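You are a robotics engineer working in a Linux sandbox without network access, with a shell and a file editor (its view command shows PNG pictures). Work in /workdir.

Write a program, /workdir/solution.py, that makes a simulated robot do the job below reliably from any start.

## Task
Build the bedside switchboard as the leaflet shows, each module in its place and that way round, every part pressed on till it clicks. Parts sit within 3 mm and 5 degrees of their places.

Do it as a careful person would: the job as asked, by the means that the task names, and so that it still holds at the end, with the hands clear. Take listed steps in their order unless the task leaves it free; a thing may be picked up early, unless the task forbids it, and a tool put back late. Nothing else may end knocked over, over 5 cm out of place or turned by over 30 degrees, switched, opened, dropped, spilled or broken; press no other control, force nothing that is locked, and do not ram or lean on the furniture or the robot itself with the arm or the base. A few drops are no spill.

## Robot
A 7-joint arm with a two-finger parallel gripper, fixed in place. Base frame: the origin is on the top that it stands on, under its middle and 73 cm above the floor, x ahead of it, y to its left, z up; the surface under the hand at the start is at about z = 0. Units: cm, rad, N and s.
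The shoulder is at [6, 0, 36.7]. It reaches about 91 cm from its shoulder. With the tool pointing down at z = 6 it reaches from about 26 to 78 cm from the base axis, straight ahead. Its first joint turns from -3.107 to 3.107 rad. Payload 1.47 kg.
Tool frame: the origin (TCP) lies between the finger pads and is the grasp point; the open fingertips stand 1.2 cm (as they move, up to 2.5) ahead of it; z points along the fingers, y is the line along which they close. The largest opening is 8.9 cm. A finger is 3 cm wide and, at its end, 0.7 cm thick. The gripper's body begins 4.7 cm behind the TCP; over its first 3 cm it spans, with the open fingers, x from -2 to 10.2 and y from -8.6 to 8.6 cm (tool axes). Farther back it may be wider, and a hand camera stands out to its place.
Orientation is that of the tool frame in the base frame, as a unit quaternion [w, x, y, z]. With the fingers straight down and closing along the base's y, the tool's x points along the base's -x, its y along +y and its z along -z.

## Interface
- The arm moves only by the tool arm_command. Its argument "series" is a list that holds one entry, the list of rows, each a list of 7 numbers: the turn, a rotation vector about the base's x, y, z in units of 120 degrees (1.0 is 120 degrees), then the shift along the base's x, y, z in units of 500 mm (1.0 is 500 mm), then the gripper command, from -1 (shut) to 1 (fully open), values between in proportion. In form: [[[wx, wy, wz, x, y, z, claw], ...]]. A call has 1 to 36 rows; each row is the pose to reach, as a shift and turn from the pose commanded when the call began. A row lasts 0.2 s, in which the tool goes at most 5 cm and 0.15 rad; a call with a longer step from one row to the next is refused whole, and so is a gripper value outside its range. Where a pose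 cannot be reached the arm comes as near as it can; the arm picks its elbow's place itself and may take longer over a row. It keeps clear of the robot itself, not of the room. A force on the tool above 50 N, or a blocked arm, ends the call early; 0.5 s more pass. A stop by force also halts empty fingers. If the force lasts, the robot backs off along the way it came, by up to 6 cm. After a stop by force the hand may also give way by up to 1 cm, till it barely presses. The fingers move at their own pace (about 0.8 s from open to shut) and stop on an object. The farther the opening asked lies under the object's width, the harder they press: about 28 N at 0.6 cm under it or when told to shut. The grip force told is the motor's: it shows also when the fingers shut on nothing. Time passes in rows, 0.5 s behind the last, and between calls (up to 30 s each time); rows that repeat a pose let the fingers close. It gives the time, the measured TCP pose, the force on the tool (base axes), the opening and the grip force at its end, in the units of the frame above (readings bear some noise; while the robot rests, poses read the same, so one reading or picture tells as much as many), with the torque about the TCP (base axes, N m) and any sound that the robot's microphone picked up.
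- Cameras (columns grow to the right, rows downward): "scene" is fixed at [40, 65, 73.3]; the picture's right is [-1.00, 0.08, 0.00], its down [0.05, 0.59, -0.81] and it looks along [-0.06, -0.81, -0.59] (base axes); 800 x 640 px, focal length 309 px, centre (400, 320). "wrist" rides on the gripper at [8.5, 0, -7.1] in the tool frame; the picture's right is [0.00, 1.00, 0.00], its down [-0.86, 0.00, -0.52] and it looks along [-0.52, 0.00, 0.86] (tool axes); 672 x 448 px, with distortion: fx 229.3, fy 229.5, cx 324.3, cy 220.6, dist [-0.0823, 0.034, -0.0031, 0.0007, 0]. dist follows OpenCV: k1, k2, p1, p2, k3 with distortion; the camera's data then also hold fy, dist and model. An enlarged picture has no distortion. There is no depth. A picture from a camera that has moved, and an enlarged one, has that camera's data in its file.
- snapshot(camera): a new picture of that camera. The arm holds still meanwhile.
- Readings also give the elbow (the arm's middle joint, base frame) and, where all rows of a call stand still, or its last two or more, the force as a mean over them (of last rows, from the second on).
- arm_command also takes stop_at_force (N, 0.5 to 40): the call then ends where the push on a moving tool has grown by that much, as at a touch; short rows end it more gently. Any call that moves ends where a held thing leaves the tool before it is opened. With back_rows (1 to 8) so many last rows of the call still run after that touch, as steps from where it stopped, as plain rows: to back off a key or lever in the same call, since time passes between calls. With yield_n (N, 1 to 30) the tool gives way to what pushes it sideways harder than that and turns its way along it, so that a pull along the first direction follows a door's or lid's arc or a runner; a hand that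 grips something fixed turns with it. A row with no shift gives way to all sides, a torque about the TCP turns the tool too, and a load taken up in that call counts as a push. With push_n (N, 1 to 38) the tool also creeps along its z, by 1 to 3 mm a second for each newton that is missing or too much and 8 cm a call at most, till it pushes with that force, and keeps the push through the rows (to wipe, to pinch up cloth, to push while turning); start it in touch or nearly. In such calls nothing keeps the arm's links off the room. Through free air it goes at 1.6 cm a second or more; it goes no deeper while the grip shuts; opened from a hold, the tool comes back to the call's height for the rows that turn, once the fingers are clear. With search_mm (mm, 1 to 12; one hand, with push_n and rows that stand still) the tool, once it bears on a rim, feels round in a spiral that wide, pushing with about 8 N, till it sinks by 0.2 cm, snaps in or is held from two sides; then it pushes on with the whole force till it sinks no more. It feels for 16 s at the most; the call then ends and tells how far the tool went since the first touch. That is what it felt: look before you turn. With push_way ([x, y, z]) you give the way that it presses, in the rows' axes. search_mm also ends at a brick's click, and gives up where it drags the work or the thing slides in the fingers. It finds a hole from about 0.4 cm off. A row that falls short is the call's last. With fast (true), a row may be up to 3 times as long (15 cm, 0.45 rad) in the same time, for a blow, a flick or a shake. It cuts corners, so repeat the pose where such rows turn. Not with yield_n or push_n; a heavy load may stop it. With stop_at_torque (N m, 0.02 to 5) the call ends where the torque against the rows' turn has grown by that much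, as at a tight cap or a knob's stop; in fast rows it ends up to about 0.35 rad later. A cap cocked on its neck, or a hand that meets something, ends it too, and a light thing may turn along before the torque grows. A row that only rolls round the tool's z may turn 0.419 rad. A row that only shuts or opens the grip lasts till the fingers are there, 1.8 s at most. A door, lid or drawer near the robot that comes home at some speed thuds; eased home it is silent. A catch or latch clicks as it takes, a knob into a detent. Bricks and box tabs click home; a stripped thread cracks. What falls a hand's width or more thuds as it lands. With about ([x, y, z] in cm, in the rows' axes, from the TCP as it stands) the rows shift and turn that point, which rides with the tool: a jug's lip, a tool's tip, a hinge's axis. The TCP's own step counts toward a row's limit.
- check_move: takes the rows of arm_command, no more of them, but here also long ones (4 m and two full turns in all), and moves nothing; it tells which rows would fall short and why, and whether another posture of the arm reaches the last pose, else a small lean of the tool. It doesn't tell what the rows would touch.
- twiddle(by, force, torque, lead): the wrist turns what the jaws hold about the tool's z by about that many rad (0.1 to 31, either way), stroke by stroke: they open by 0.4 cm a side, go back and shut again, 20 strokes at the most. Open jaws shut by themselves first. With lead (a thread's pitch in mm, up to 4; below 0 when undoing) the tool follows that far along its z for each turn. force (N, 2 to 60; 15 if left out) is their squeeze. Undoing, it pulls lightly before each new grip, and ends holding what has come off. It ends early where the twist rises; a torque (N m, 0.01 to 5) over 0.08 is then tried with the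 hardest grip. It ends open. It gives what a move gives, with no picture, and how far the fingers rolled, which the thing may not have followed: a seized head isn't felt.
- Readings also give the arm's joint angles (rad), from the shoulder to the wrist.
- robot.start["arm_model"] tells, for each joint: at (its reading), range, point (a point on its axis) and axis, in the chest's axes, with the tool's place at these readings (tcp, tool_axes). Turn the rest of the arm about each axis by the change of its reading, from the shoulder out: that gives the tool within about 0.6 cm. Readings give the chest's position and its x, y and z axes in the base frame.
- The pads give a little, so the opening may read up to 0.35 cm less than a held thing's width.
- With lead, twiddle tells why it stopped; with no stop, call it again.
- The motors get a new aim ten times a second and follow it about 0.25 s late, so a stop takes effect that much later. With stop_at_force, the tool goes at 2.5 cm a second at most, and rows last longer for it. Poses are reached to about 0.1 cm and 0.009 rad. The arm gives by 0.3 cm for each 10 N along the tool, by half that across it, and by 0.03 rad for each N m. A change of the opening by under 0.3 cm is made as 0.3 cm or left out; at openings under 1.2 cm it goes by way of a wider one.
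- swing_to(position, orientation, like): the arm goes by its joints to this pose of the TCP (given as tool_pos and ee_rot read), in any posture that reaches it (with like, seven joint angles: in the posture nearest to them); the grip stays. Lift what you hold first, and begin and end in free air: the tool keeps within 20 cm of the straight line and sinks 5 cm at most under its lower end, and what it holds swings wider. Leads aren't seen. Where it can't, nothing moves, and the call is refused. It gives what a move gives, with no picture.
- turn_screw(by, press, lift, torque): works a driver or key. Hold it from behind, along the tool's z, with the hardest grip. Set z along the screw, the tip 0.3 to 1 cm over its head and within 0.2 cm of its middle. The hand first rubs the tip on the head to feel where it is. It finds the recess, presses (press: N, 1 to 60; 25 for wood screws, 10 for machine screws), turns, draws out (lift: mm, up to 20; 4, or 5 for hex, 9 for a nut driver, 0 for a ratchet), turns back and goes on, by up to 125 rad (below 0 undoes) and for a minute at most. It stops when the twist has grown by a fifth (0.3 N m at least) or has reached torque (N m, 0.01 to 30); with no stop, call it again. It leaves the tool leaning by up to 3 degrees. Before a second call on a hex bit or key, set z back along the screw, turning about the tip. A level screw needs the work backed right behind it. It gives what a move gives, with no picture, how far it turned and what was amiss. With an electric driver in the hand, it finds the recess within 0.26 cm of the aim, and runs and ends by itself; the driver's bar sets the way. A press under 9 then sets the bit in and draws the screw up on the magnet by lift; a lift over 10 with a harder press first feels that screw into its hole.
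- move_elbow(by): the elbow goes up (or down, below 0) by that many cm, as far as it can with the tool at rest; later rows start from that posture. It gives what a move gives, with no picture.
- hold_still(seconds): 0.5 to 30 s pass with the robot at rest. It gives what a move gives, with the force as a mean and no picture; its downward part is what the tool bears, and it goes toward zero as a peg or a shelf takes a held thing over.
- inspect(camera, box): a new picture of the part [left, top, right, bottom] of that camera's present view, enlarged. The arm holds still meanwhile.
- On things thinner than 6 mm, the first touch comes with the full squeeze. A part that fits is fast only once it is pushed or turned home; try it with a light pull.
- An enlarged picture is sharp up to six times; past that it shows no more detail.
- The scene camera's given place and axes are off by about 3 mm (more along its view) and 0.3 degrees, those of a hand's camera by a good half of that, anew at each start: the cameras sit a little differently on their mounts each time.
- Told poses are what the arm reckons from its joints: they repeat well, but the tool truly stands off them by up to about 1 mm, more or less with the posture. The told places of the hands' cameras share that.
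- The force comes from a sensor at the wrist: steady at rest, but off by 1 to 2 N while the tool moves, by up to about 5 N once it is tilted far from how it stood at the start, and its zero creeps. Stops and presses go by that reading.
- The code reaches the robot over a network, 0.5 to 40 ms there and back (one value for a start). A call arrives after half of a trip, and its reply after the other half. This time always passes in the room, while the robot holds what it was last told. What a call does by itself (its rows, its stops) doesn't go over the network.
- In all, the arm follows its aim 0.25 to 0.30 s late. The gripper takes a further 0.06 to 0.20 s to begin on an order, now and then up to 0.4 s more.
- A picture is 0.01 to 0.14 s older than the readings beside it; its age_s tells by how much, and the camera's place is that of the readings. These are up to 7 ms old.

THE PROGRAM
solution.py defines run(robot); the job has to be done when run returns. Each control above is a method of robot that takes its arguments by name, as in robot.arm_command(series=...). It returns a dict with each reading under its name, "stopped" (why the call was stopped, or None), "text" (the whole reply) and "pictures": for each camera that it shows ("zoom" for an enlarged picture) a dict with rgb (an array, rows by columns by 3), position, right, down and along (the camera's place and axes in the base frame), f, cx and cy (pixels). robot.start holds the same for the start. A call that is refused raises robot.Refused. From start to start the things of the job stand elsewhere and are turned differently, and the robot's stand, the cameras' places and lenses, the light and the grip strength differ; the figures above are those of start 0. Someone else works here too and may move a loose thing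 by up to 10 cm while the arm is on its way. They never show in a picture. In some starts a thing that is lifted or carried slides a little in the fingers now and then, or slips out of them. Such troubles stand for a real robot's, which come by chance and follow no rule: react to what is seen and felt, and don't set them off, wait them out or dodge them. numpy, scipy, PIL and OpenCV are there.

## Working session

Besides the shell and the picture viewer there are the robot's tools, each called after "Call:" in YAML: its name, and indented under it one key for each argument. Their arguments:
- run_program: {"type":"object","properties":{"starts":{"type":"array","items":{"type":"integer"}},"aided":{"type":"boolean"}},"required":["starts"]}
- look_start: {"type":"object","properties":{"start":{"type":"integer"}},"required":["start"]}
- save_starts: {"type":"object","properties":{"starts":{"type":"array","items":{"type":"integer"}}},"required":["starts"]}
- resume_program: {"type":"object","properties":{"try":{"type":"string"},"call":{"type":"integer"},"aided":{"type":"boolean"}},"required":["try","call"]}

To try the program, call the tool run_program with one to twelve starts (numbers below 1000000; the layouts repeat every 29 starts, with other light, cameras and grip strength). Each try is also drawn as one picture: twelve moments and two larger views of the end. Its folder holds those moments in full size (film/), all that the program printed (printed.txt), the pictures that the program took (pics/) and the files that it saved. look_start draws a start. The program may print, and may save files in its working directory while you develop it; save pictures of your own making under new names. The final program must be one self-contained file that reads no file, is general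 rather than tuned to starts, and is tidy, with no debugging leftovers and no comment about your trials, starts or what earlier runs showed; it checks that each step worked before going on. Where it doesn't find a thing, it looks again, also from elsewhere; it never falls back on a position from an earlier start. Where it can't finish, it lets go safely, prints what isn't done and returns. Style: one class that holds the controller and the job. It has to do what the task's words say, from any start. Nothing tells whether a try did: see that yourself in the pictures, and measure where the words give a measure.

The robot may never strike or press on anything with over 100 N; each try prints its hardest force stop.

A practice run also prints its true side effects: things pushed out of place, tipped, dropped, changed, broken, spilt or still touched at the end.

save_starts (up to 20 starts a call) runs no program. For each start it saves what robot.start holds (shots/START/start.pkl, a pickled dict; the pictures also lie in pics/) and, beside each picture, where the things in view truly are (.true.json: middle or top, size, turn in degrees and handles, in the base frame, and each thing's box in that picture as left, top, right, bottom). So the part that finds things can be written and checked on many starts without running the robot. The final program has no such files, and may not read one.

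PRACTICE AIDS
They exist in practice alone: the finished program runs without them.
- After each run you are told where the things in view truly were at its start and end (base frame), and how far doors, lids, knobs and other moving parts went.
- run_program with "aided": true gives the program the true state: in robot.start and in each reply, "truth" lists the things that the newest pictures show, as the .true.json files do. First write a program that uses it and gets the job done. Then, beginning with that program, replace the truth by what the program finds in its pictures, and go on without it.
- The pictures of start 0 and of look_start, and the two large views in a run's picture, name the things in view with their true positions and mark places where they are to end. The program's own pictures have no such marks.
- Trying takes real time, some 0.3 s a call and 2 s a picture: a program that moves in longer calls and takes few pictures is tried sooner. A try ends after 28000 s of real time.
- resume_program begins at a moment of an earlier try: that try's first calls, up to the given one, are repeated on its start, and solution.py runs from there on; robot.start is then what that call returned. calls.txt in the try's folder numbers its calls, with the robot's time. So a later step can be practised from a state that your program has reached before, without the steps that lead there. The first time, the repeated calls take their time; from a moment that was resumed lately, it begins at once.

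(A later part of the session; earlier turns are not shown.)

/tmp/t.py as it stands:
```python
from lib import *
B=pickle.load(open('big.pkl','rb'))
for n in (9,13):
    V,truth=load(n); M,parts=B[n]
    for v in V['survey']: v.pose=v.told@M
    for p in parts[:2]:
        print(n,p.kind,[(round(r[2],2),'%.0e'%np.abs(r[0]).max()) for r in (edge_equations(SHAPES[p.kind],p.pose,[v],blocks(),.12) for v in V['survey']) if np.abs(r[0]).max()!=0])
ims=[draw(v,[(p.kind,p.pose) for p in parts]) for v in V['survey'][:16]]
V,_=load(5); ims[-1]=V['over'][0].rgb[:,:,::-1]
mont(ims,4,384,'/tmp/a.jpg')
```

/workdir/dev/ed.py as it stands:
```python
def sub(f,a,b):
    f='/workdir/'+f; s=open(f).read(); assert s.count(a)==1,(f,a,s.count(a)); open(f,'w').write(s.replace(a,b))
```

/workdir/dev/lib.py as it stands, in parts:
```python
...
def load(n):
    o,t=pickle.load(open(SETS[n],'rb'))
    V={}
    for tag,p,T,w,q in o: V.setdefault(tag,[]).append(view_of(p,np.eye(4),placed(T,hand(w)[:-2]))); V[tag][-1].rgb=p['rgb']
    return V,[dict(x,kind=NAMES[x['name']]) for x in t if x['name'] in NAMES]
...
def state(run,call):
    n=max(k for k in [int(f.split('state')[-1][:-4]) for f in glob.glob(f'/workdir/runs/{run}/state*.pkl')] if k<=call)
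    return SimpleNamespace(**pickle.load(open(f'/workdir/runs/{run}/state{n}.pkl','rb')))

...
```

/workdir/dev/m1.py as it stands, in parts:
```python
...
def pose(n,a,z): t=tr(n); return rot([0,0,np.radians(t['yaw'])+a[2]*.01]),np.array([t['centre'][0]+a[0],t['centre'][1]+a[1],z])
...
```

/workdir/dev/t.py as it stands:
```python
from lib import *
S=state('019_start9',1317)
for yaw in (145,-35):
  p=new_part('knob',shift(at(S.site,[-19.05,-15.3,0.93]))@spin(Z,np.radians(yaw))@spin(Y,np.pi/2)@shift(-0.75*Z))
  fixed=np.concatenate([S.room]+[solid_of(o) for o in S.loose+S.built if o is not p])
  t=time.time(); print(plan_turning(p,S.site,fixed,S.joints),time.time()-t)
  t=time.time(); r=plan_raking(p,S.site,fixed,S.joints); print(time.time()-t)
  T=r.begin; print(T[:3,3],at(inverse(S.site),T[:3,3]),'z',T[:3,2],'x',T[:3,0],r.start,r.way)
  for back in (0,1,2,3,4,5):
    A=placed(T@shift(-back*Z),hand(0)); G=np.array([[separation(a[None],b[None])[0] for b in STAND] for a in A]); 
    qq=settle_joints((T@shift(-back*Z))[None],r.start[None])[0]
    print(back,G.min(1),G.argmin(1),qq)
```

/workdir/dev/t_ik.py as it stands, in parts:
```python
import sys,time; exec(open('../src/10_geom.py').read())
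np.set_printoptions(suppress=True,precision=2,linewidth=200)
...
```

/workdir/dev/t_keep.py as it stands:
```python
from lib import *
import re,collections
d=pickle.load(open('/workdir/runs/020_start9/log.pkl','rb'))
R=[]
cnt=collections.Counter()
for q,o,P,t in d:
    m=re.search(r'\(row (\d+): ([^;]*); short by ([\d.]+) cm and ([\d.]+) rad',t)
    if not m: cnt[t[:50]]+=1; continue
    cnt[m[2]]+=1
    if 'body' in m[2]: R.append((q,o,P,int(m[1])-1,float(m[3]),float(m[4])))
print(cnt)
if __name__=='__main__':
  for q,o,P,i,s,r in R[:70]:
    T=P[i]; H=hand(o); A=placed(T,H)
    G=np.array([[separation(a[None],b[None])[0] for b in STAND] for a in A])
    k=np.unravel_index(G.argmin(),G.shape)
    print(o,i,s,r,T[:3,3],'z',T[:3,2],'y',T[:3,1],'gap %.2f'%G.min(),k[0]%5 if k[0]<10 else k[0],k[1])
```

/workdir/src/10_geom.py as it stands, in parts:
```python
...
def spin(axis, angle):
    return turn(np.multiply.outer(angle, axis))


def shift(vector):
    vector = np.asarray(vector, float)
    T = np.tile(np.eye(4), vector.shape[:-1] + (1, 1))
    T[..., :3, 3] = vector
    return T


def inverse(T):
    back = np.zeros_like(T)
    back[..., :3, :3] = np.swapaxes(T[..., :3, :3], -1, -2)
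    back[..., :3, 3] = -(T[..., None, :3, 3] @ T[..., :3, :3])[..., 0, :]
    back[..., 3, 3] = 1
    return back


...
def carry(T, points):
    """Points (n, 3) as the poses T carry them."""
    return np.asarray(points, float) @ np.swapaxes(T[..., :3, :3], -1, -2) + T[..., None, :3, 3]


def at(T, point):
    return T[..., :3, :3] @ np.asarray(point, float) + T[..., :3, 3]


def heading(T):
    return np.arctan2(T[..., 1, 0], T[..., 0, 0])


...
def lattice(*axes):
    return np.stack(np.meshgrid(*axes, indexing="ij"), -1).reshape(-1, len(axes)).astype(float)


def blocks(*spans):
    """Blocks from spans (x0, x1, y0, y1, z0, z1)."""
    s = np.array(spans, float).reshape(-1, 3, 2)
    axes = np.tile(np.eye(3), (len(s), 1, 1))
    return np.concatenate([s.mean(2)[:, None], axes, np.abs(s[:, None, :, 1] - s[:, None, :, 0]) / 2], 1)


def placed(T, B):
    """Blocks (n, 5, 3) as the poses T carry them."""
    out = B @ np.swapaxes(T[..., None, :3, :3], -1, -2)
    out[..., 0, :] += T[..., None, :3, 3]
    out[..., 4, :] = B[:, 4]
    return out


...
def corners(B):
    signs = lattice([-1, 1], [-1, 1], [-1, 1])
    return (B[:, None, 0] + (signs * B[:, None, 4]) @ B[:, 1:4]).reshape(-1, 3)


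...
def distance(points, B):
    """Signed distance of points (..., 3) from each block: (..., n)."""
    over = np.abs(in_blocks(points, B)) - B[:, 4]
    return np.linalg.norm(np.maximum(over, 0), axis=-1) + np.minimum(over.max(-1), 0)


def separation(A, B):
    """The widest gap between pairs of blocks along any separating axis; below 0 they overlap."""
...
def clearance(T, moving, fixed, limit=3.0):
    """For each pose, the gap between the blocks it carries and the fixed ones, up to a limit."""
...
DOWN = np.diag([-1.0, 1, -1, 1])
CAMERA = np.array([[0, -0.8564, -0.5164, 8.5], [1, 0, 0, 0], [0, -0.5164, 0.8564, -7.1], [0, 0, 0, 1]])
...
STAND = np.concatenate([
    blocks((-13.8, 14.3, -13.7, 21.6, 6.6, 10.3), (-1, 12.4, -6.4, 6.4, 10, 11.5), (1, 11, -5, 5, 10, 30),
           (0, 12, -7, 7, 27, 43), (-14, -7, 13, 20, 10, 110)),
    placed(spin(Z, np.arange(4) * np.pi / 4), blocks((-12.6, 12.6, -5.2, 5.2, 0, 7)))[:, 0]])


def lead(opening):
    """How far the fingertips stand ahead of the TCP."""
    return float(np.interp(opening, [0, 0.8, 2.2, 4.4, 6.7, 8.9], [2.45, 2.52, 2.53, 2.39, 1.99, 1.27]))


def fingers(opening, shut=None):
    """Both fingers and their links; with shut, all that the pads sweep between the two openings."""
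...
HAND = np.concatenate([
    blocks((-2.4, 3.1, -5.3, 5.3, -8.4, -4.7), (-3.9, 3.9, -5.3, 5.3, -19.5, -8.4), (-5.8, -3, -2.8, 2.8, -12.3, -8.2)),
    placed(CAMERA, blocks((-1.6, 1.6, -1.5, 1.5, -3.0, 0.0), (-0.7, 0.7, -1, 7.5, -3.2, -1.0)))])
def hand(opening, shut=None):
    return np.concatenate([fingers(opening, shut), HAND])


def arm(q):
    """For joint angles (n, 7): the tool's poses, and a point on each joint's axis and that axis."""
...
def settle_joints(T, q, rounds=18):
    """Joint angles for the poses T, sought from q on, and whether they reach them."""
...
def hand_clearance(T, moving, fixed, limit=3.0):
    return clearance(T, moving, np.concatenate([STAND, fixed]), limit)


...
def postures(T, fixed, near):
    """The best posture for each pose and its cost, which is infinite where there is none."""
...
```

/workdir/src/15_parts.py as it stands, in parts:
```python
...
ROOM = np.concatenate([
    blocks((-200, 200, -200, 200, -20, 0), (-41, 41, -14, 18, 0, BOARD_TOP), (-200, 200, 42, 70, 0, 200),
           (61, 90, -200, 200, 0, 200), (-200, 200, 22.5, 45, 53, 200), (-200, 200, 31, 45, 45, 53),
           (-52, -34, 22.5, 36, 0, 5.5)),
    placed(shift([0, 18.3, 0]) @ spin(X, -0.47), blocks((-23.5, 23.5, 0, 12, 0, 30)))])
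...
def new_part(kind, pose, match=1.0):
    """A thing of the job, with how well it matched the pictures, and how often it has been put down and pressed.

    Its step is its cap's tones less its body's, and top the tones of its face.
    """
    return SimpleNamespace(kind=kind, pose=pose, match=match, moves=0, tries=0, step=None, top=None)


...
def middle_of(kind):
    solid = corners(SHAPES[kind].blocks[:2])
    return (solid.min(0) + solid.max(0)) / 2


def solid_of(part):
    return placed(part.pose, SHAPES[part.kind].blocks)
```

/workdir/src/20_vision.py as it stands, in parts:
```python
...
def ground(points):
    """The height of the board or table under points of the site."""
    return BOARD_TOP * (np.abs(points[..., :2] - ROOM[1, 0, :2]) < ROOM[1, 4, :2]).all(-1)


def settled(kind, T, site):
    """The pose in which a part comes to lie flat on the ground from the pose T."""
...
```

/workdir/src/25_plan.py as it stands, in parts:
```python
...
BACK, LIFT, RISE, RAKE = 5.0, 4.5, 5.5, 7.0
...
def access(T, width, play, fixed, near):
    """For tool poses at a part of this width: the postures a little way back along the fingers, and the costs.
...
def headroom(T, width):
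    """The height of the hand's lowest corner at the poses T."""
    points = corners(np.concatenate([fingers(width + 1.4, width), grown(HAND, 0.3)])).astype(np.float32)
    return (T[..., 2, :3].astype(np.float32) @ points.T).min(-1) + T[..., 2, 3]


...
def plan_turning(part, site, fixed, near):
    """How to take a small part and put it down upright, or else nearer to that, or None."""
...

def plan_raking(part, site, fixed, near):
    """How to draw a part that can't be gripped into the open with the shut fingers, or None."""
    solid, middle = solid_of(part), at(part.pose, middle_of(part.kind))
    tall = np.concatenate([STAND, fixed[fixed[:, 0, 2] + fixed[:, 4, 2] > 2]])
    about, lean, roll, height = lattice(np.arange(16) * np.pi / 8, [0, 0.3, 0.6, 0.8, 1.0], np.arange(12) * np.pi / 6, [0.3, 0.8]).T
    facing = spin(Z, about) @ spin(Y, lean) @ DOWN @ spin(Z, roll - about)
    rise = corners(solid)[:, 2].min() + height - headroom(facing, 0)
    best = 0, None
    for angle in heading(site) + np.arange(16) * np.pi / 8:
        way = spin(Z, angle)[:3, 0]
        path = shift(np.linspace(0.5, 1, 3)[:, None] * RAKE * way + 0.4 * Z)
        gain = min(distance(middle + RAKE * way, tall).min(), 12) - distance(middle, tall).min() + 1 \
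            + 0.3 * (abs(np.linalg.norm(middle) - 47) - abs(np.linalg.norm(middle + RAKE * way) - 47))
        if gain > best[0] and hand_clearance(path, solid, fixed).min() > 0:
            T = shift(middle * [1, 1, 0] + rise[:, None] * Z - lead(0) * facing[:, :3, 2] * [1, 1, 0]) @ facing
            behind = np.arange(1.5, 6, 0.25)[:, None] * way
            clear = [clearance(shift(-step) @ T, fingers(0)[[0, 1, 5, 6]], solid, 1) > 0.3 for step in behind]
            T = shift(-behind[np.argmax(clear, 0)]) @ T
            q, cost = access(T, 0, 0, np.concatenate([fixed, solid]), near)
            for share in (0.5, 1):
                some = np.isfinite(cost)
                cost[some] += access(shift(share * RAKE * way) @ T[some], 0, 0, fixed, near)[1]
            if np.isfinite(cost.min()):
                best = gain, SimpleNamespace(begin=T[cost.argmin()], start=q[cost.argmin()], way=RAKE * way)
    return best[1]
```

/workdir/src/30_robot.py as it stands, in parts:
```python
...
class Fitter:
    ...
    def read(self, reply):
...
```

```bash
cd /workdir/dev; cat > t_keep2.py <<'EOF'
from t_keep import *
rows=[]
for q,o,P,i,s,r in R:
    T=shift(s*X)@P[i]; H=hand(o); A=placed(T,H)
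    G=np.array([[separation(a[None],b[None])[0] for b in STAND] for a in A])
    qq=q[None].copy()
    for TT in P[:i+1:4].tolist()+[T]: qq,ok=settle_joints(np.array(TT)[None],qq)
    _,pts,ax=arm(qq)
    cam=at(T,CAMERA[:3,3]); 
    rows.append((G[:,[0,5,6,7,8]].min(),o,T,G[:,1:4].min(1)[10:],qq[0],cam,pts[0,5],pts[0,6]))
rows.sort(key=lambda r:-r[0])
for g,o,T,G,qq,cam,w,f in rows[:44]: print('slab %.1f'%g,o,'col',np.round(G,1),'q',np.round(qq,1),'cam',np.round(cam,1),'wr',np.round(w,1),'fl',np.round(f,1))
print(np.percentile([r[0] for r in rows[44:]],[0,10,50,90,100]))
EOF
python3 t_keep2.py
```

```text
Counter({"the arm would meet the robot's body": 179, 'joint 4 at its end (1 is at the shoulder)': 1})
slab 4.0 6 col [ 5.7  7.4 13.   1.7  2.4] q [-0.7 -0.2  0.7  3.1  0.6  0.6  2.8] cam [15.3  0.7 18.2] wr [21.7 -0.9 34.7] fl [25.2 -2.9 23.1]
slab 3.1 3.2 col [ 4.9  7.  12.3  2.4  3.2] q [0.1 0.1 0.1 3.  0.5 0.5 2.3] cam [15.7 -0.5 14.9] wr [23.1  2.7 31.9] fl [25.9  2.  19.9]
slab 2.8 3.2 col [ 4.7  5.8 12.2  2.6  3.4] q [ 0.2  0.3 -0.1  2.9 -0.5  0.5 -2.9] cam [15.7 -2.4 14.6] wr [25.4  1.5 28.9] fl [26.2  1.9 16.6]
slab 2.5 0 col [ 6.3  7.9 13.4  2.1  2.7] q [-0.2  0.3  0.1  2.8  0.4  0.6  2.4] cam [15.7 -1.5 13.4] wr [27.1 -1.7 27.9] fl [27.1 -1.7 15.6]
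slab 2.2 6 col [ 4.5  5.1 11.4  0.3  1.3] q [ 0.5  0.2 -0.   3.  -0.   0.3 -2.7] cam [12.7  6.9 13.6] wr [20.6  7.  29.8] fl [23.4  8.5 17.8]
slab 1.9 0 col [ 6.2  6.  12.8  1.9  2.9] q [0.4 0.1 0.1 3.  1.  0.3 2.1] cam [15.8  3.1 12.9] wr [21.7  7.9 30.9] fl [25.1  6.1 19.2]
slab 1.5 6 col [ 5.6  7.4  8.6 12.6 13.6] q [-0.1 -0.1  0.1  2.9 -0.1  0.9  1.2] cam [ 25.2 -10.   15.8] wr [27.  -1.6 36.1] fl [27.4 -1.9 23.7]
slab 1.5 0 col [ 4.8  6.9 11.8  2.2  3.1] q [0.1 0.4 0.1 2.8 0.5 0.8 2.4] cam [15.3  2.4 13.8] wr [28.3  3.5 27. ] fl [26.7  4.2 14.8]
slab 1.5 3.2 col [ 3.6  5.8 10.9  1.9  2.9] q [0.1 0.2 0.1 2.9 0.6 0.5 2. ] cam [16.  -1.6 12.3] wr [24.4  2.9 29.5] fl [25.8  2.2 17.3]
slab 1.4 3.2 col [ 4.6  6.2 11.4  2.2  3. ] q [ 0.5 -0.1  0.1  3.1  0.7  0.5  3. ] cam [12.1  9.3 17.5] wr [18.2  8.5 34.1] fl [22.5  9.4 22.6]
slab 1.3 6 col [ 7.   9.3 12.5  5.8  6.7] q [-0.1  0.2  0.1  2.7 -0.2  1.1  2.8] cam [18.8 -5.6 22.7] wr [31.8 -0.2 33.6] fl [29.4 -1.  21.6]
slab 1.3 6 col [ 6.1  8.   8.9 12.7 14.1] q [ 0.1  0.  -0.1  2.8  0.1  1.  -1.2] cam [26.1  8.7 14.4] wr [28.9  0.3 34.7] fl [28.2  0.6 22.4]
slab 1.3 6 col [ 5.1  7.1 12.   4.   5. ] q [ 0.  -0.   0.1  2.9  0.   1.   2.6] cam [17.1 -3.1 22.3] wr [28.   2.3 35.9] fl [27.2  2.4 23.6]
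slab 1.2 6 col [ 3.4  4.2  3.1 13.8 11. ] q [ 0.2  0.1 -0.1  3.1  0.3  0.3 -0.5] cam [27.3 -0.3  7.9] wr [19.1 -0.  30. ] fl [22.2 -1.9 18.2]
slab 1.2 6 col [ 4.2  5.3  5.4 13.5 12.8] q [-0.2 -0.2 -0.   3.   0.   1.   0.5] cam [26.3 -8.6 14.7] wr [24.2 -4.4 37.8] fl [25.2 -4.5 25.5]
slab 0.9 3.2 col [ 6.2  5.8 11.9  0.4  1.3] q [ 0.3 -0.4  0.1  3.1  0.3  0.8  2.7] cam [13.8  3.5 21.3] wr [20.1  5.8 38. ] fl [23.6  7.4 26.3]
slab 0.8 0 col [ 5.8  7.7 12.4  5.4  6.6] q [-0.   0.1  0.1  2.7  0.1  1.2  2.3] cam [18.3 -3.5 21.3] wr [31.4  1.3 33.7] fl [28.5  2.  21.8]
slab 0.7 6 col [ 4.9  5.8  6.  14.2 13.3] q [ 0.  -0.2 -0.1  3.   0.   0.8 -0.9] cam [27.1  5.3 14.9] wr [24.  -1.7 36.3] fl [25.7 -1.6 24.1]
slab 0.7 0 col [2.1 4.1 6.1 6.6 7.6] q [ 0.   0.1  0.1  3.  -0.6  0.6  2.4] cam [19.8 -8.1 15.6] wr [22.7  1.7 31.2] fl [23.6  2.4 18.9]
slab 0.6 3.2 col [2.8 3.9 9.5 1.6 2.5] q [0.3 0.2 0.1 3.  1.1 0.3 1.6] cam [16.2 -0.4 11.3] wr [21.3  7.  30.1] fl [24.   4.5 18.4]
slab 0.4 0 col [1.5 4.1 5.8 7.1 8.4] q [ 0.3  0.1 -0.1  3.1 -0.   0.4 -1.3] cam [20.2 11.  11. ] wr [19.8  2.7 31.2] fl [22.8  3.3 19.3]
slab 0.2 0 col [3.  4.6 7.3 6.8 7.8] q [-0.1  0.   0.1  3.  -0.2  0.6  2.1] cam [ 18.  -10.   15.8] wr [22.9 -1.3 32.5] fl [24.4 -1.4 20.2]
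slab 0.2 3.2 col [ 2.8  5.3  5.9  9.6 10.9] q [ 0.   0.2  0.1  2.9 -0.4  0.6  1.9] cam [23.2 -8.4 13.5] wr [24.6  1.5 30.7] fl [25.3  1.9 18.4]
slab 0.1 3.2 col [3.9 5.5 7.6 8.5 9.8] q [-0.  -0.   0.1  3.   0.5  0.7  0.9] cam [22.4 -4.9 11.5] wr [23.1  0.6 33.5] fl [24.7  0.8 21.3]
slab 0.1 6 col [ 2.3  2.3  2.3 12.3  9.1] q [ 0.8  0.2  0.1  3.   1.   0.3 -0.2] cam [25.6 11.6  8.3] wr [15.8 12.6 30. ] fl [20.  11.5 18.4]
slab 0.1 0 col [ 5.2  8.2  9.5 10.9 12.1] q [-0.3  0.2 -0.1  2.7  0.1  1.2 -2. ] cam [23.2  1.7 19.6] wr [ 30.5 -10.9  32.9] fl [27.1 -9.1 21.2]
slab 0.1 3.2 col [ 4.8  7.6  9.1 11.5 12.6] q [0.4 0.2 0.1 2.8 0.  1.1 1.6] cam [23.9  0.5 16.1] wr [28.1 11.5 33.2] fl [25.9 10.8 21. ]
slab 0.1 0 col [ 1.9  5.4  5.3  8.7 10. ] q [ 0.1  0.3 -0.1  2.8  0.2  0.7 -1.6] cam [22.   7.8  9.8] wr [27.  -1.2 28.2] fl [25.6 -1.4 15.9]
slab 0.1 6 col [ 5.5  7.6 10.   8.1  9.4] q [-0.3  0.2 -0.1  2.8  0.3  1.  -2.6] cam [21.1  3.  20.8] wr [28.9 -8.3 32.6] fl [27.4 -6.7 20.5]
slab 0.1 6 col [2.9 4.2 8.2 5.  6.2] q [ 0.1  0.1 -0.1  3.1 -0.4  0.3 -1.5] cam [18.8  8.4 11.8] wr [20.2 -0.4 31. ] fl [24.   1.4 19.4]
slab -0.0 3.2 col [ 5.9  8.6  9.8 13.6 14.6] q [ 0.5  0.3 -0.1  2.6  0.1  1.2 -0.9] cam [22.8 15.9 11.2] wr [32.  11.5 31.5] fl [28.4 10.4 19.8]
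slab -0.0 3.2 col [2.4 3.7 5.6 8.6 9.9] q [-0.1  0.2  0.   3.  -0.7  0.5  2.2] cam [22.2 -9.7 13.2] wr [23.5 -0.3 29.7] fl [24.2  0.9 17.5]
slab -0.1 3.2 col [ 4.7  5.2  8.2 11.1  9.8] q [ 0.7 -0.3 -0.   3.1  0.2  0.7 -1.8] cam [13.3 18.4 20.1] wr [18.3  9.9 37.8] fl [21.4 12.7 26.1]
slab -0.1 0 col [ 5.5  6.6  5.1 13.8 13.1] q [-0.1 -0.1 -0.   3.  -0.1  1.   0.2] cam [26.9 -5.3 12.5] wr [25.1 -2.8 36.1] fl [25.2 -3.2 23.8]
slab -0.1 3.2 col [2.1 4.7 7.5 5.6 6.8] q [-0.2  0.1  0.   3.  -0.7  0.4  2.4] cam [ 18.3 -10.5  14.2] wr [21.9 -2.8 30.6] fl [24.1 -1.4 18.5]
slab -0.2 6 col [ 5.4  8.4  9.7 12.4 13.4] q [ 0.7  0.2 -0.1  2.7  0.1  1.1 -1.6] cam [14.6 18.5 15.4] wr [27.1 16.6 32.2] fl [24.6 15.  20.2]
slab -0.2 3.2 col [ 2.9  2.6  2.1 13.3 10.3] q [-0.5 -1.   1.2  3.1  1.1  1.3  0. ] cam [26.2  2.6 16.3] wr [17.8  7.9 37.8] fl [21.5  5.6 26.3]
slab -0.2 0 col [ 0.3  1.8  3.5 10.5 10. ] q [ 1.1  0.1 -0.5  3.1  0.6  0.3  0.7] cam [24.5  0.8 10.3] wr [16.8  7.5 31.1] fl [21.   6.9 19.5]
slab -0.2 3.2 col [ 3.4  4.2 10.4  2.5  3.6] q [ 0.4  0.2  0.1  3.  -0.   0.4  2.8] cam [15.8  2.3 13.7] wr [22.   8.2 29.3] fl [24.1  9.6 17.2]
slab -0.3 3.2 col [ 3.3  4.9  6.8  8.9 10.2] q [ 0.  -0.1 -0.   3.   0.6  1.   0.6] cam [22.6 -0.3 12. ] wr [24.9  0.4 35.2] fl [24.7  2.4 23.1]
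slab -0.3 0 col [ 4.   3.1  2.2 13.4 10.2] q [-0.3 -0.6  0.8  3.1  0.8  1.  -0.8] cam [25.1 11.2 16.2] wr [18.4  6.9 37.7] fl [21.7  5.9 25.9]
slab -0.3 6 col [3.7 4.7 7.8 6.9 8. ] q [-0.8 -0.2  0.7  3.1  0.5  0.6 -2.4] cam [19.7  5.1 17.6] wr [20.5 -2.4 34.5] fl [23.1 -4.7 22.7]
slab -0.3 3.2 col [ 2.3  2.6  3.5 11.  10.9] q [-1.  -0.6  1.3  3.1  1.   0.9  0.2] cam [24.2 -9.3 14.4] wr [20.   1.9 34.9] fl [22.1 -2.9 23.7]
slab -0.3 3.2 col [4.3 5.1 9.8 7.6 8.5] q [ 0.5 -0.2 -0.   3.   0.5  0.8 -2.4] cam [14.6 15.5 21.9] wr [22.2  7.4 36.7] fl [23.9  9.2 24.7]
[-1.94 -1.11 -0.55 -0.44 -0.33]
```

```bash
cd /workdir/dev; cat > t_keep2.py <<'EOF'
from t_keep import *
for r,z0 in ((7.5,10),(8,10),(8.5,10),(9,10),(9.5,10),(9,8),(9.5,8),(10,10)):
    K=placed(shift(6*X)@spin(Z,np.arange(4)*np.pi/4),blocks((-r,r,-r*.414,r*.414,z0,43)))[:,0]
    g=np.array([hand_clearance(shift(s*X)@P[i],hand(o),K,5)[0] for q,o,P,i,s,_ in R])
    print(r,z0,np.sort(g)[::-1][:14],np.percentile(g,[0,10,50]))
EOF
python3 t_keep2.py
```

```text
Counter({"the arm would meet the robot's body": 179, 'joint 4 at its end (1 is at the shoulder)': 1})
7.5 10 [0.77 0.63 0.62 0.53 0.51 0.51 0.42 0.37 0.3  0.28 0.27 0.16 0.15 0.14] [-1.94 -1.05 -0.51]
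8 10 [ 0.27  0.15  0.13  0.12  0.06  0.03  0.01  0.01 -0.02 -0.06 -0.08 -0.13 -0.2  -0.21] [-2.28 -1.16 -0.55]
8.5 10 [ 0.15 -0.02 -0.06 -0.23 -0.26 -0.33 -0.33 -0.34 -0.35 -0.37 -0.38 -0.4  -0.43 -0.43] [-2.82 -1.4  -0.69]
9 10 [ 0.15 -0.02 -0.06 -0.33 -0.33 -0.34 -0.35 -0.4  -0.43 -0.43 -0.43 -0.45 -0.46 -0.46] [-3.21 -1.81 -0.98]
9.5 10 [ 0.15 -0.06 -0.33 -0.34 -0.35 -0.4  -0.4  -0.43 -0.43 -0.45 -0.46 -0.46 -0.47 -0.47] [-3.41 -2.28 -1.33]
9 8 [ 0.15 -0.02 -0.06 -0.33 -0.33 -0.34 -0.35 -0.4  -0.43 -0.43 -0.46 -0.46 -0.47 -0.47] [-3.21 -1.84 -0.99]
9.5 8 [ 0.15 -0.06 -0.33 -0.34 -0.35 -0.4  -0.4  -0.43 -0.43 -0.46 -0.46 -0.47 -0.47 -0.47] [-3.41 -2.31 -1.38]
10 10 [ 0.15 -0.18 -0.34 -0.35 -0.4  -0.43 -0.45 -0.46 -0.46 -0.47 -0.47 -0.47 -0.47 -0.47] [-3.62 -2.73 -1.73]
```

```bash
cd /workdir/dev; python3 - <<'EOF'
from ed import sub
sub('src/10_geom.py','''    placed(spin(Z, np.arange(4) * np.pi / 4), blocks((-12.6, 12.6, -5.2, 5.2, 0, 7)))[:, 0]])
''','''    placed(spin(Z, np.arange(4) * np.pi / 4), blocks((-12.6, 12.6, -5.2, 5.2, 0, 7)))[:, 0]])
KEEP_OUT = placed(shift(6 * X) @ spin(Z, np.arange(4) * np.pi / 4), blocks((-8.3, 8.3, -3.45, 3.45, 10, 43)))[:, 0]
''')
sub('src/10_geom.py','np.concatenate([STAND, fixed]), limit)','np.concatenate([STAND, KEEP_OUT, fixed]), limit)')
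EOF
python3 t.py | grep -v "^[0-5] \["; cat t_mock.py; cat ../shots/9/pics/000_scene.true.json | head -c 900
```

```text
None 2.3780953884124756
0.7481224536895752
[17.22  8.54  6.08] [-18.37 -14.73   6.08] z [-0.6   0.6  -0.54] x [ 0.19 -0.55 -0.81] [-0.23  0.38 -0.02  2.67  0.52  1.08  0.31] [ 2.68 -6.47  0.  ]
None 2.352790355682373
0.736191987991333
[17.22  8.54  6.08] [-18.37 -14.73   6.08] z [-0.6   0.6  -0.54] x [ 0.19 -0.55 -0.81] [-0.23  0.38 -0.02  2.67  0.52  1.08  0.31] [ 2.68 -6.47  0.  ]
from lib import *
import lib
R=pickle.load(open('world.pkl','rb'))
STAT={}
class Mock:
    class Refused(Exception): pass
    def __init__(s,n):
        s.start=pickle.load(open(f'/workdir/shots/{n}/start.pkl','rb')); s.q=np.array([0,-.5,0,2.6,0,1,0.]); s.t=0; s.n=0; s.w=8.88; s.worst=9
        s.start.update(s.rep())
    def rep(s,**k):
        T=arm(s.q[None])[0][0]; x,y,z,w=Rotation.from_matrix(T[:3,:3]).as_quat(); s.n+=1
        return {**dict(tool_pos=T[:3,3],ee_rot=[w,x,y,z],gripper_width=s.w,gripper_force=20,stopped=None,time=s.t,text='',ft_force=[0,0,0]),'joint angles':s.q,**k}
    def swing_to(s,position,orientation,like):
        dt=.7+1.2*np.abs(s.q-like).max()
        if s.f.held:
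            for u in np.arange(0,dt,.1): s.under(arm((s.q+u/dt*(np.array(like)-s.q))[None])[0][0],s.t+u)
        s.t+=dt; s.q=np.array(like); return s.rep()
    def under(s,T,t):
        f=s.f
        if 1<t-s.t0<4.5:
            p=at(T@f.hold,middle_of(f.held.kind)); x,y,z=at(inverse(f.site),p)
            def over(B,m=0): return len(B) and (distance(np.array([[p[0],p[1],h] for h in np.arange(0,p[2],.5)]),B)<m).any()
            w='work' if over(f.work_so_far(),.5) or abs(x)<10 and abs(y)<7.5 else 'plate' if any(over(solid_of(q),.5) for q in f.loose if q.kind in PLATES) else 'slab' if over(STAND,.5) else 'leaflet' if over(placed(f.site,ROOM[-1:]),.5) else 'off' if abs(x)>55 or y<-38 else 'part' if any(over(solid_of(q),.5) for q in f.loose) else 'ground'
            STAT.setdefault((f.held.kind if f.held.kind in PLATES+('knob',) else 'module',w),[]).append(z)
    def arm_command(s,series,**k):
        rows=np.array(series[0]); assert 1<=len(rows)<=36,len(rows)
        r=rows[-1]; T=arm(s.q[None])[0][0]; N=turn(r[:3]*np.radians(120))@T; N[:3,3]=T[:3,3]+r[3:6]*50; q,ok=settle_joints(N[None],s.q[None]); s.q=q[0]
        if not ok[0]: print('   unreachable glide',sys._getframe(2).f_code.co_name,N[:3,3],s.q)
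        if not s.f.held: s.t0=s.t+1.4
        else:
            for u in np.arange(0,.5+.2*len(rows),.1): s.under(N,s.t+u)
        o=(r[6]+1)*4.44; s.t+=.5+max(.2*len(rows),np.linalg.norm(r[3:6])*20*('stop_at_force' in k))
        s.w=o+.8 if sys._getframe(2).f_code.co_name=='pick' and 'stop_at_force' not in k or s.f.held else o
        return s.rep(text='heard: snap' if 'push_n' in k else '')
lib.study=lambda *a:None
for n in [int(a) for a in sys.argv[1:]] or sorted(R):
    site,parts,F=R[n]; m=Mock(n); t0=time.time()
    class D(Fitter):
        def find_site(s): s.built=[parts[0]]; s.lay_out(parts[0].pose)
        def survey(s):
            s.surveys+=1
            if s.white is None:
                s.white=np.zeros(3); s.loose=parts[1:]+F; s.all=list(s.loose)
                for f in s.loose: f.pose=rested(f.kind,f.pose,site); f.moves=f.tries=0
        def search(s,p,r): s.views_of(at(inverse(site),p)[:2],[],28)
        def search_work(s): pass
        def lose(s,p): s.lost_at=p.pose[:3,3]
        def rake(s,p,plan): super().rake(p,plan); print('  raked')
        def travel(s,g):
            try: super().travel(g)
            except RuntimeError:
                e=np.array([s.joints,g]); T=arm(e)[0]; print('NOWAY',sys._getframe(1).f_code.co_name,s.steps[0][0],e,T[:,:3,3],T[:,:3,2],hand_clearance(T,s.carried(),s.obstacles()),arm_clearance(e,s.obstacles())); pickle.dump((e,s.carried(),s.obstacles()),open(f'/tmp/nw{n}.pkl','wb')); raise
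        def put(s,g,e):
            if len(sys.argv)==2: print('   put',s.held.kind,at(inverse(site),g[:3,3]),g[2,2].round(2),np.linalg.norm(g[:2,3]).round())
            super().put(g,e)
        def photo(s,p): return None
        def confirm(s,p,v): return True
        def name_modules(s): pass
        def check_hold(s): pass
        def check_work(s):
            q,c=postures(s.site@shift(21*Z)@DOWN@spin(Z,np.array([0,np.pi])),s.obstacles(),s.joints); s.view_from_above(q[c.argmin()])
            if np.isfinite(c).sum()<2: print('   one view only')
    m.f=f=D(m); f.work(); print(n,'calls',m.n,'sim',round(m.t),'cpu',round(time.time()-t0))

for k in sorted(STAT): print(k,len(STAT[k]),np.percentile(STAT[k],[10,50,90]).round())
{"time_s": 0.0, "things": [{"name": "grid frame", "centre": [11.3, 31.4, 2.4], "size": [20.0, 15.0, 1.4], "yaw": -28.0, "tilt": 0, "foot_top_z": [1.7, 3.1], "box": [430, 407, 524, 524]}, {"name": "indicator module", "centre": [18.6, 43.4, 2.3], "size": [2.2, 4.5, 3.5], "yaw": 140.0, "tilt": 107, "foot_top_z": [-0.1, 4.8], "box": [384, 442, 409, 473]}, {"name": "white switch module", "centre": [26.5, 43.8, 2.8], "size": [2.2, 4.5, 3.6], "yaw": 160.0, "tilt": 87, "foot_top_z": [1.6, 4.0], "box": [363, 408, 387, 431]}, {"name": "white switch module", "centre": [55.0, 13.2, 2.8], "size": [2.2, 4.5, 3.6], "yaw": 174.0, "tilt": 87, "foot_top_z": [1.6, 4.0], "box": [426, 255, 447, 274]}, {"name": "white switch module", "centre": [79.6, -15.3, 2.1], "size": [2.2, 4.5, 3.6], "yaw": -45.0, "tilt": 73, "foot_top_z": [-0.2, 4.5], "box": [467, 174, 473, 182]}, {"name": "white switch module", "centre"
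```

```bash
cd /workdir/dev; python3 - <<'EOF'
from ed import sub
sub('src/25_plan.py','''    about, lean, roll, height = lattice(np.arange(16) * np.pi / 8, [0, 0.3, 0.6, 0.8, 1.0], np.arange(12) * np.pi / 6, [0.3, 0.8]).T
    facing = spin(Z, about) @ spin(Y, lean) @ DOWN @ spin(Z, roll - about)
    rise = corners(solid)[:, 2].min() + height - headroom(facing, 0)
''','''    about, lean, roll, height = lattice(np.arange(16) * np.pi / 8, [0, 0.25, 0.45, 0.65, 0.9], np.arange(12) * np.pi / 6, [0.3, 0.8]).T
    facing, tips = spin(Z, about) @ spin(Y, lean) @ DOWN @ spin(Z, roll - about), fingers(0)[[0, 1, 5, 6]]
    rise = corners(solid)[:, 2].min() + height - carry(facing, corners(tips))[..., 2].min(1)
''')
sub('src/25_plan.py','''clearance(shift(-step) @ T, fingers(0)[[0, 1, 5, 6]], solid, 1)''','''clearance(shift(-step) @ T, tips, solid, 1)''')
EOF
python3 t.py | grep -v "^[0-5] \["
cat > t_cover.py <<'EOF'
from lib import *
W=pickle.load(open('world.pkl','rb')); rng=np.random.default_rng(int(sys.argv[1])); near=np.array([0,-.5,0,2.6,0,1,0.])
res={}
for it in range(int(sys.argv[2])):
    n=rng.choice(sorted(W)); site,parts,F=W[n]; room=placed(site,ROOM)
    kind=rng.choice(['knob','knob','blank','socket'])
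    for _ in range(200):
        a=rng.uniform(-1.3,1.5); r=rng.uniform(15.5,22); P=np.array([r*np.cos(a),r*np.sin(a),3])
        T=shift(P)@spin(Z,rng.uniform(0,6.28))@spin(Y,rng.choice([0,np.pi/2,np.pi/2,np.pi]))@shift(-middle_of(kind))
        T=settled(kind,T,site); p=new_part(kind,T)
        if clearance(np.eye(4),solid_of(p),np.concatenate([STAND,solid_of(parts[0])]))[0]>0.3 and distance(P*[1,1,0]+8*Z,STAND[:1])[0]>0.5 and abs(T[2,3]-corners(solid_of(p))[:,2].min())<9 and np.ptp(ground(carry(inverse(site),corners(solid_of(p)))))==0: break
    fixed=np.concatenate([room,solid_of(parts[0])]); t=time.time()
    how='turn' if plan_turning(p,site,fixed,near) else 'rake' if plan_raking(p,site,fixed,near) else 'NONE'
    res[how]=res.get(how,0)+1
    if how!='turn': print(n,kind,P[:2],at(inverse(site),P)[:2],'up %.1f'%T[2,2],how,round(time.time()-t,1))
print(res)
EOF
timeout 500 python3 t_cover.py 0 70
```

```text
None 2.454536199569702
0.7304456233978271
9 socket [16.5   6.05] [-17.11 -16.99] up -1.0 NONE 2.2
19 knob [14.89  5.16] [ 10.33 -18.06] up -1.0 rake 3.2
13 knob [16.69 -3.3 ] [-11.2  -16.26] up 0.0 rake 2.5
19 knob [17.09 11.23] [  4.26 -15.88] up -0.0 rake 2.5
0 knob [18.45 -5.49] [ 21.32 -16.08] up -0.0 rake 2.3
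{'turn': 65, 'NONE': 1, 'rake': 4}Traceback (most recent call last):
  File "/workdir/dev/t.py", line 8, in <module>
    T=r.begin; print(T[:3,3],at(inverse(S.site),T[:3,3]),'z',T[:3,2],'x',T[:3,0],r.start,r.way)
      ^^^^^^^
AttributeError: 'NoneType' object has no attribute 'begin'
```

```bash
cd /workdir/dev; python3 - <<'EOF'
import json
for n in range(20):
    t=json.load(open(f'/workdir/shots/{n}/pics/000_scene.true.json'))['things']
    for x in t:
        c=x['centre']
        if ('module' in x['name'] or 'knob' in x['name']) and (c[0]**2+c[1]**2)**.5<24 or ('module' in x['name'] or 'knob' in x['name']) and c[0]<19 and -19<c[1]<27: print(n,x['name'],c,x['yaw'],x['tilt'])
EOF
cat > t.py <<'EOF'
from lib import *
S=state('019_start9',1317)
p=new_part('knob',shift(at(S.site,[-19.05,-15.3,0.93]))@spin(Z,np.radians(145))@spin(Y,np.pi/2)@shift(-0.75*Z))
fixed=np.concatenate([S.room]+[solid_of(o) for o in S.loose+S.built if o is not p])
rng=np.random.default_rng(0); N=200000
about,lean,roll=rng.uniform(0,6.28,N),rng.uniform(0.1,1.1,N),rng.uniform(0,6.28,N)
F=spin(Z,about)@spin(Y,lean)@DOWN@spin(Z,roll-about); tips=fingers(0)[[0,1,5,6]]
C=carry(F,corners(tips)); low=C[np.arange(N),C[...,2].argmin(1)]
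mid=at(p.pose,middle_of('knob')); off=np.column_stack([rng.uniform(-3,3,N),rng.uniform(-3,3,N),rng.uniform(0.2,1.3,N)])
T=shift(mid*[1,1,0]+off-low)@F
g=np.concatenate([hand_clearance(t,np.concatenate([fingers(0),HAND]),np.concatenate([fixed,solid_of(p)]),1) for t in np.array_split(T,200)])
ok=g>0.15; print(ok.sum())
q,c=postures(T[ok],fixed,S.joints); o=off[ok][np.isfinite(c)]; print(len(o))
o=o@S.site[:3,:3]
H=np.histogram2d(o[:,1],o[:,0],bins=[np.arange(-4,4.1,.5)]*2)[0].astype(int); print(H[::-1])
sel=np.flatnonzero(ok)[np.isfinite(c)][(o[:,0]<-0.8)&(np.abs(o[:,1])<1)]
for i in sel[:15]: print(np.round([about[i],lean[i],roll[i]],2),off[i]@S.site[:3,:3],g[i])
EOF
timeout 500 python3 t.py
```

```text
2 small knob [17.6, 5.1, 0.8] 72.0 0
3 small knob [17.1, -1.7, 0.9] -88.0 90
3 small knob [19.9, 12.7, 2.5] 78.0 0
7 charger module [17.0, 4.1, 2.0] 173.0 97
7 small knob [21.4, -6.4, 2.5] -167.0 0
9 small knob [16.3, 8.6, 0.9] 145.0 87
11 small knob [17.7, 10.8, 0.8] 143.0 0
13 small knob [20.1, 4.1, 2.5] -118.0 0
17 small knob [20.8, -11.9, 2.5] -145.0 0
19 small knob [21.1, 7.9, 2.5] -127.0 0
634
631
[[ 0  0  0  0  0  0  0  0  0  0  0  0  0  0  0  0]
 [ 0  0  0  0  0  0  0  0  0  0  0  0  0  0  0  0]
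 [ 0  0  0  0  0  0  0  0  0  0  0  0  0  0  0  0]
 [ 0  0  0  0  0  0  0  0  0  0  0  0  0  0  0  0]
 [ 0  0  0  0  0  0  0  0  0  0  0  0  0  0  0  0]
 [ 0  0  0  0  0  0  0  0  0  0  0  0  0  0  0  0]
 [ 0  2  0  1  1  0  0  0  0  0  0  1  9  8 10  3]
 [ 1  0  0  3  1  0  0  0  0  0  1  3 18 17 39 40]
 [ 4  2  3  6  1  0  0  0  0  0  1  5 23 32 40 41]
 [ 0  1  3  1  6  0  0  0  0  0  0  6 17 32 46  9]
 [ 0  0  2  0  3  0  0  1  0  0  1 13 22 25  5  0]
 [ 0  0  0  1  0  1  0  0  1  2 11  9 17  3  0  0]
 [ 0  0  0  0  0  0  0  1  4  8  9  9  2  0  0  0]
 [ 0  0  0  0  0  0  0  3  5  7  8  2  0  0  0  0]
 [ 0  0  0  0  0  0  0  0  0  1  0  0  0  0  0  0]
 [ 0  0  0  0  0  0  0  0  0  0  0  0  0  0  0  0]]
[6.18 0.7  2.48] [-2.05  0.06  0.9 ] 0.19495692579657137
[0.28 1.02 0.77] [-2.98 -0.08  1.04] 0.17536124281637244
[5.98 0.81 5.73] [-3.67 -0.25  0.93] 0.17853654606060748
[6.21 0.59 6.14] [-1.91 -0.66  0.73] 0.23167234383349822
[0.55 0.82 1.37] [-1.58 -0.93  1.02] 0.1530191912560348
[0.41 0.99 0.26] [-2.31 -0.13  1.1 ] 0.2501715803719934
[6.27 0.62 2.94] [-2.41 -0.45  0.39] 0.2033549298619598
[0.52 0.96 0.97] [-2.13 -0.77  1.24] 0.3789792377943472
[0.66 0.95 1.22] [-1.99 -0.74  0.97] 0.20676110086085323
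[0.14 0.66 3.32] [-3.22  0.53  0.91] 0.24120748024342423
[0.38 1.   0.11] [-3.   -0.46  1.06] 0.23625171517997545
[0.45 0.85 1.14] [-2.17 -0.08  1.29] 0.4192472272415607
[0.1  0.72 0.77] [-1.77 -0.26  0.82] 0.29481635791422023
[0.15 0.81 0.31] [-3.56  0.22  0.74] 0.21138724266623024
[0.4  1.01 0.92] [-3.73 -0.45  0.92] 0.2885069739450462
```

```bash
cd /workdir/dev; python3 - <<'EOF'
s=open('../src/25_plan.py').read()
i=s.index('def plan_raking')
s=s[:i]+'''def plan_raking(part, site, fixed, near):
    """How to draw a part that can't be gripped into the open with the shut fingers, or None."""
    solid, middle = solid_of(part), at(part.pose, middle_of(part.kind))
    tall = np.concatenate([STAND, fixed[fixed[:, 0, 2] + fixed[:, 4, 2] > 2]])
    about, lean, roll, height, aside = lattice(np.arange(16) * np.pi / 8, [0, 0.25, 0.45, 0.65, 0.85, 1.05], np.arange(12) * np.pi / 6,
                                               [0.3, 0.7, 1.1], [-0.9, 0, 0.9]).T
    facing, tips = spin(Z, about) @ spin(Y, lean) @ DOWN @ spin(Z, roll - about), fingers(0)[[0, 1, 5, 6]]
    rise = corners(solid)[:, 2].min() + height - carry(facing, corners(tips))[..., 2].min(1)
    over = shift((middle - lead(0) * facing[:, :3, 2]) * [1, 1, 0] + rise[:, None] * Z) @ facing
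    ways = spin(Z, heading(site) + np.arange(16) * np.pi / 8)[:, :3, 0]
    gains = np.minimum(distance(middle + RAKE * ways, tall).min(1), 12) - distance(middle, tall).min() + 1 \\
        + 0.3 * (abs(np.linalg.norm(middle) - 47) - abs(np.linalg.norm(middle + RAKE * ways, axis=1) - 47))
    for way in ways[np.argsort(-gains)[:(gains > 0).sum()]]:
        if hand_clearance(shift(np.linspace(0.5, 1, 3)[:, None] * RAKE * way + 0.4 * Z), solid, fixed).min() > 0:
            T = shift(aside[:, None] * np.cross(Z, way)) @ over
            behind = np.arange(0, 6, 0.3)[:, None] * way
            gaps = np.array([clearance(shift(-step) @ T, tips, solid, 0.5) for step in behind])
            meets = gaps.min(0) < -0.5
            T = (shift(-behind[np.minimum(len(behind) - np.argmax(gaps[::-1] < 0.3, 0), len(behind) - 1)]) @ T)[meets]
            q, cost = access(T, 0, 0, np.concatenate([fixed, solid]), near)
            for share in (0.2, 0.5, 1):
                some = np.isfinite(cost)
                cost[some] += access(shift(share * RAKE * way) @ T[some], 0, 0, fixed, near)[1] / 3
            cost += (np.abs(aside) + height + 2 * gaps.min(0))[meets]
            if np.isfinite(cost).any():
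                return SimpleNamespace(begin=T[cost.argmin()], start=q[cost.argmin()], way=RAKE * way)
    return None
'''
open('../src/25_plan.py','w').write(s)
EOF
cat > t.py <<'EOF'
from lib import *
S=state('019_start9',1317)
p=new_part('knob',shift(at(S.site,[-19.05,-15.3,0.93]))@spin(Z,np.radians(145))@spin(Y,np.pi/2)@shift(-0.75*Z))
fixed=np.concatenate([S.room]+[solid_of(o) for o in S.loose+S.built if o is not p])
t=time.time(); r=plan_raking(p,S.site,fixed,S.joints); print(time.time()-t)
T=r.begin; print(T[:3,3],at(inverse(S.site),at(T,[0,0,2.45])),'z',T[:3,2],'x',T[:3,0],r.start,r.way@S.site[:3,:3])
EOF
python3 t.py
```

```text
3.9635210037231445Traceback (most recent call last):
  File "/workdir/dev/t.py", line 6, in <module>
    T=r.begin; print(T[:3,3],at(inverse(S.site),at(T,[0,0,2.45])),'z',T[:3,2],'x',T[:3,0],r.start,r.way@S.site[:3,:3])
      ^^^^^^^
AttributeError: 'NoneType' object has no attribute 'begin'
```

```bash
cd /workdir/dev; cat > t2.py <<'EOF'
from lib import *
S=state('019_start9',1317)
part=p=new_part('knob',shift(at(S.site,[-19.05,-15.3,0.93]))@spin(Z,np.radians(145))@spin(Y,np.pi/2)@shift(-0.75*Z))
fixed=np.concatenate([S.room]+[solid_of(o) for o in S.loose+S.built if o is not p]); site=S.site; near=S.joints
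solid, middle = solid_of(part), at(part.pose, middle_of(part.kind))
tall = np.concatenate([STAND, fixed[fixed[:, 0, 2] + fixed[:, 4, 2] > 2]])
about, lean, roll, height, aside = lattice(np.arange(16) * np.pi / 8, [0, 0.25, 0.45, 0.65, 0.85, 1.05], np.arange(12) * np.pi / 6,[0.3, 0.7, 1.1], [-0.9, 0, 0.9]).T
facing, tips = spin(Z, about) @ spin(Y, lean) @ DOWN @ spin(Z, roll - about), fingers(0)[[0, 1, 5, 6]]
rise = corners(solid)[:, 2].min() + height - carry(facing, corners(tips))[..., 2].min(1)
over = shift((middle - lead(0) * facing[:, :3, 2]) * [1, 1, 0] + rise[:, None] * Z) @ facing
ways = spin(Z, heading(site) + np.arange(16) * np.pi / 8)[:, :3, 0]
gains = np.minimum(distance(middle + RAKE * ways, tall).min(1), 12) - distance(middle, tall).min() + 1 + 0.3 * (abs(np.linalg.norm(middle) - 47) - abs(np.linalg.norm(middle + RAKE * ways, axis=1) - 47))
for way,gain in zip(ways,gains):
    c=hand_clearance(shift(np.linspace(0.5, 1, 3)[:, None] * RAKE * way + 0.4 * Z), solid, fixed).min()
    print(way@site[:3,:3],gain,c)
    if gain>0 and c>0:
            T = shift(aside[:, None] * np.cross(Z, way)) @ over
            behind = np.arange(0, 6, 0.3)[:, None] * way
            gaps = np.array([clearance(shift(-step) @ T, tips, solid, 0.5) for step in behind])
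            meets = gaps.min(0) < -0.5
            T = (shift(-behind[np.minimum(len(behind) - np.argmax(gaps[::-1] < 0.3, 0), len(behind) - 1)]) @ T)[meets]
            g=hand_clearance(T,hand(0),np.concatenate([fixed, solid]),1)
            q, cost = access(T, 0, 0, np.concatenate([fixed, solid]), near)
            print('   ',meets.sum(),(g>0.1).sum(),(g>0).sum(),np.isfinite(cost).sum())
            for share in (0.2, 0.5, 1):
                some = np.isfinite(cost)
                cost[some] += access(shift(share * RAKE * way) @ T[some], 0, 0, fixed, near)[1] / 3
                print('     ',np.isfinite(cost).sum())
EOF
python3 t2.py
```

```text
[1. 0. 0.] 4.956677104317819 0.2835682176388108
    6970 10 21 10
      8
      2
      0
[0.92 0.38 0.  ] 3.2450169856220406 -0.10000000000256473
[0.71 0.71 0.  ] 2.9367355959722667 -0.10000000000311979
[0.38 0.92 0.  ] 3.8186440333176517 -0.10000000000353906
[0. 1. 0.] 6.022684835042625 -0.10000000000375873
[-0.38  0.92  0.  ] 5.060349697181179 -0.10000000000374538
[-0.71  0.71  0.  ] 3.2084132042943576 -0.100000000003501
[-0.92  0.38  0.  ] 2.17784335950904 -0.10000000000306282
[-1.  0.  0.] 0.7637963469956258 0.2835682176388108
    6970 140 195 127
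      43
      4
      0
[-0.92 -0.38  0.  ] -2.7271150806690247 0.42999999999999994
[-0.71 -0.71  0.  ] -5.684366189461949 -0.10000000000039896
[-0.38 -0.92  0.  ] -7.0658246570859795 -0.10000000000081824
[-0. -1.  0.] -6.932427582840028 -0.10000000000103793
[ 0.38 -0.92  0.  ] -4.381247750922335 -0.06713854153869203
[ 0.71 -0.71  0.  ] -0.9266041055081977 0.42999999999999994
[ 0.92 -0.38  0.  ] 2.566949376727898 0.42999999999999994
    7024 0 0 0
      0
      0
      0
```

```bash
cd /workdir/dev; cat >> t2.py <<'EOF'
way=ways[0]
T = shift(aside[:, None] * np.cross(Z, way)) @ over
behind = np.arange(0, 6, 0.3)[:, None] * way
gaps = np.array([clearance(shift(-step) @ T, tips, solid, 0.5) for step in behind])
meets = gaps.min(0) < -0.5
T = (shift(-behind[np.minimum(len(behind) - np.argmax(gaps[::-1] < 0.3, 0), len(behind) - 1)]) @ T)[meets]
q, cost = access(T, 0, 0, np.concatenate([fixed, solid]), near)
ALL=np.concatenate([STAND,KEEP_OUT,fixed])
for i in np.flatnonzero(np.isfinite(cost)):
    print(np.round([about[meets][i],lean[meets][i],roll[meets][i],height[meets][i],aside[meets][i]],2),q[i])
    for d in (1.4,3.5,5,7):
        A=placed(shift(d*way)@T[i],hand(0)); G=np.array([[separation(a[None],b[None])[0] for b in ALL] for a in A]); k=np.unravel_index(G.argmin(),G.shape)
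        print('   ',d,round(G.min(),2),int(k[0]),int(k[1]),end='')
    print()
print(len(STAND),len(KEEP_OUT),[ (o.kind,at(inverse(site),o.pose[:3,3])) for o in S.loose])
EOF
python3 t2.py | tail -21
```

```text
[ 0.    0.65  0.    0.7  -0.9 ] [ 1.38  0.3  -0.86  2.79  0.67  0.9   3.  ]
    1.4 0.29 0 14    3.5 -0.45 12 59    5 -1.3 12 59    7 -1.68 12 59
[ 0.    0.65  0.    1.1  -0.9 ] [ 1.43  0.3  -0.92  2.79  0.65  0.92  3.  ]
    1.4 0.48 0 14    3.5 -0.38 12 59    5 -1.22 12 59    7 -1.28 12 59
[0.   0.65 0.52 1.1  0.  ] [ 0.45  0.17 -0.02  2.79  0.36  0.81 -2.52]
    1.4 0.14 0 14    3.5 -1.2 12 59    5 -1.2 12 59    7 -1.19 12 59
[ 0.39  0.65  1.05  0.7  -0.9 ] [ 0.65  0.21 -0.01  2.75  0.2   0.82 -2.43]
    1.4 0.11 1 14    3.5 0.11 1 14    5 -0.74 12 59    7 -1.92 12 59
[ 0.39  0.65  1.05  1.1  -0.9 ] [ 0.63  0.2  -0.01  2.75  0.19  0.84 -2.43]
    1.4 0.34 1 14    3.5 0.34 1 14    5 -0.79 12 59    7 -1.52 12 59
[ 0.39  0.65  3.67  1.1  -0.9 ] [ 0.63  0.2  -0.01  2.75  0.19  0.84  0.19]
    1.4 0.36 5 14    3.5 -0.55 13 42    5 -2.05 13 42    7 -3.11 14 59
[ 0.39  0.85  0.52  1.1  -0.9 ] [ 0.58  0.41  0.    2.54  0.17  1.04 -2.97]
    1.4 0.17 11 59    3.5 -1.04 12 59    5 -2.44 12 59    7 -3.34 12 59
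[ 0.39  0.85  1.05  1.1  -0.9 ] [ 0.59  0.41 -0.01  2.54  0.17  1.04 -2.45]
    1.4 0.29 1 14    3.5 -1.3 12 59    5 -2.44 12 59    7 -3.65 12 59
[ 0.79  0.85  4.71  1.1  -0.9 ] [ 0.83  0.43 -0.    2.5   0.04  1.06  0.8 ]
    1.4 0.25 6 14    3.5 -0.87 13 42    5 -2.37 13 42    7 -2.02 14 47
[ 5.89  0.85  1.57  1.1  -0.9 ] [ 0.13  0.34 -0.02  2.72  0.48  0.92 -1.14]
    1.4 0.25 4 14    3.5 -0.59 13 59    5 -1.65 14 59    7 -3.09 13 47
9 4 [('charger', array([-23.98,  13.5 ,   1.7 ])), ('switch', array([-38.39,  15.99,   2.7 ])), ('switch', array([43.67, 13.77,  1.47])), ('blank', array([-11.96,  13.56,   1.7 ])), ('indicator', array([-41.06,   9.51,   2.88])), ('switch', array([ 3.64, 14.08,  2.7 ])), ('red', array([33.13, 20.68,  3.6 ]))]
```

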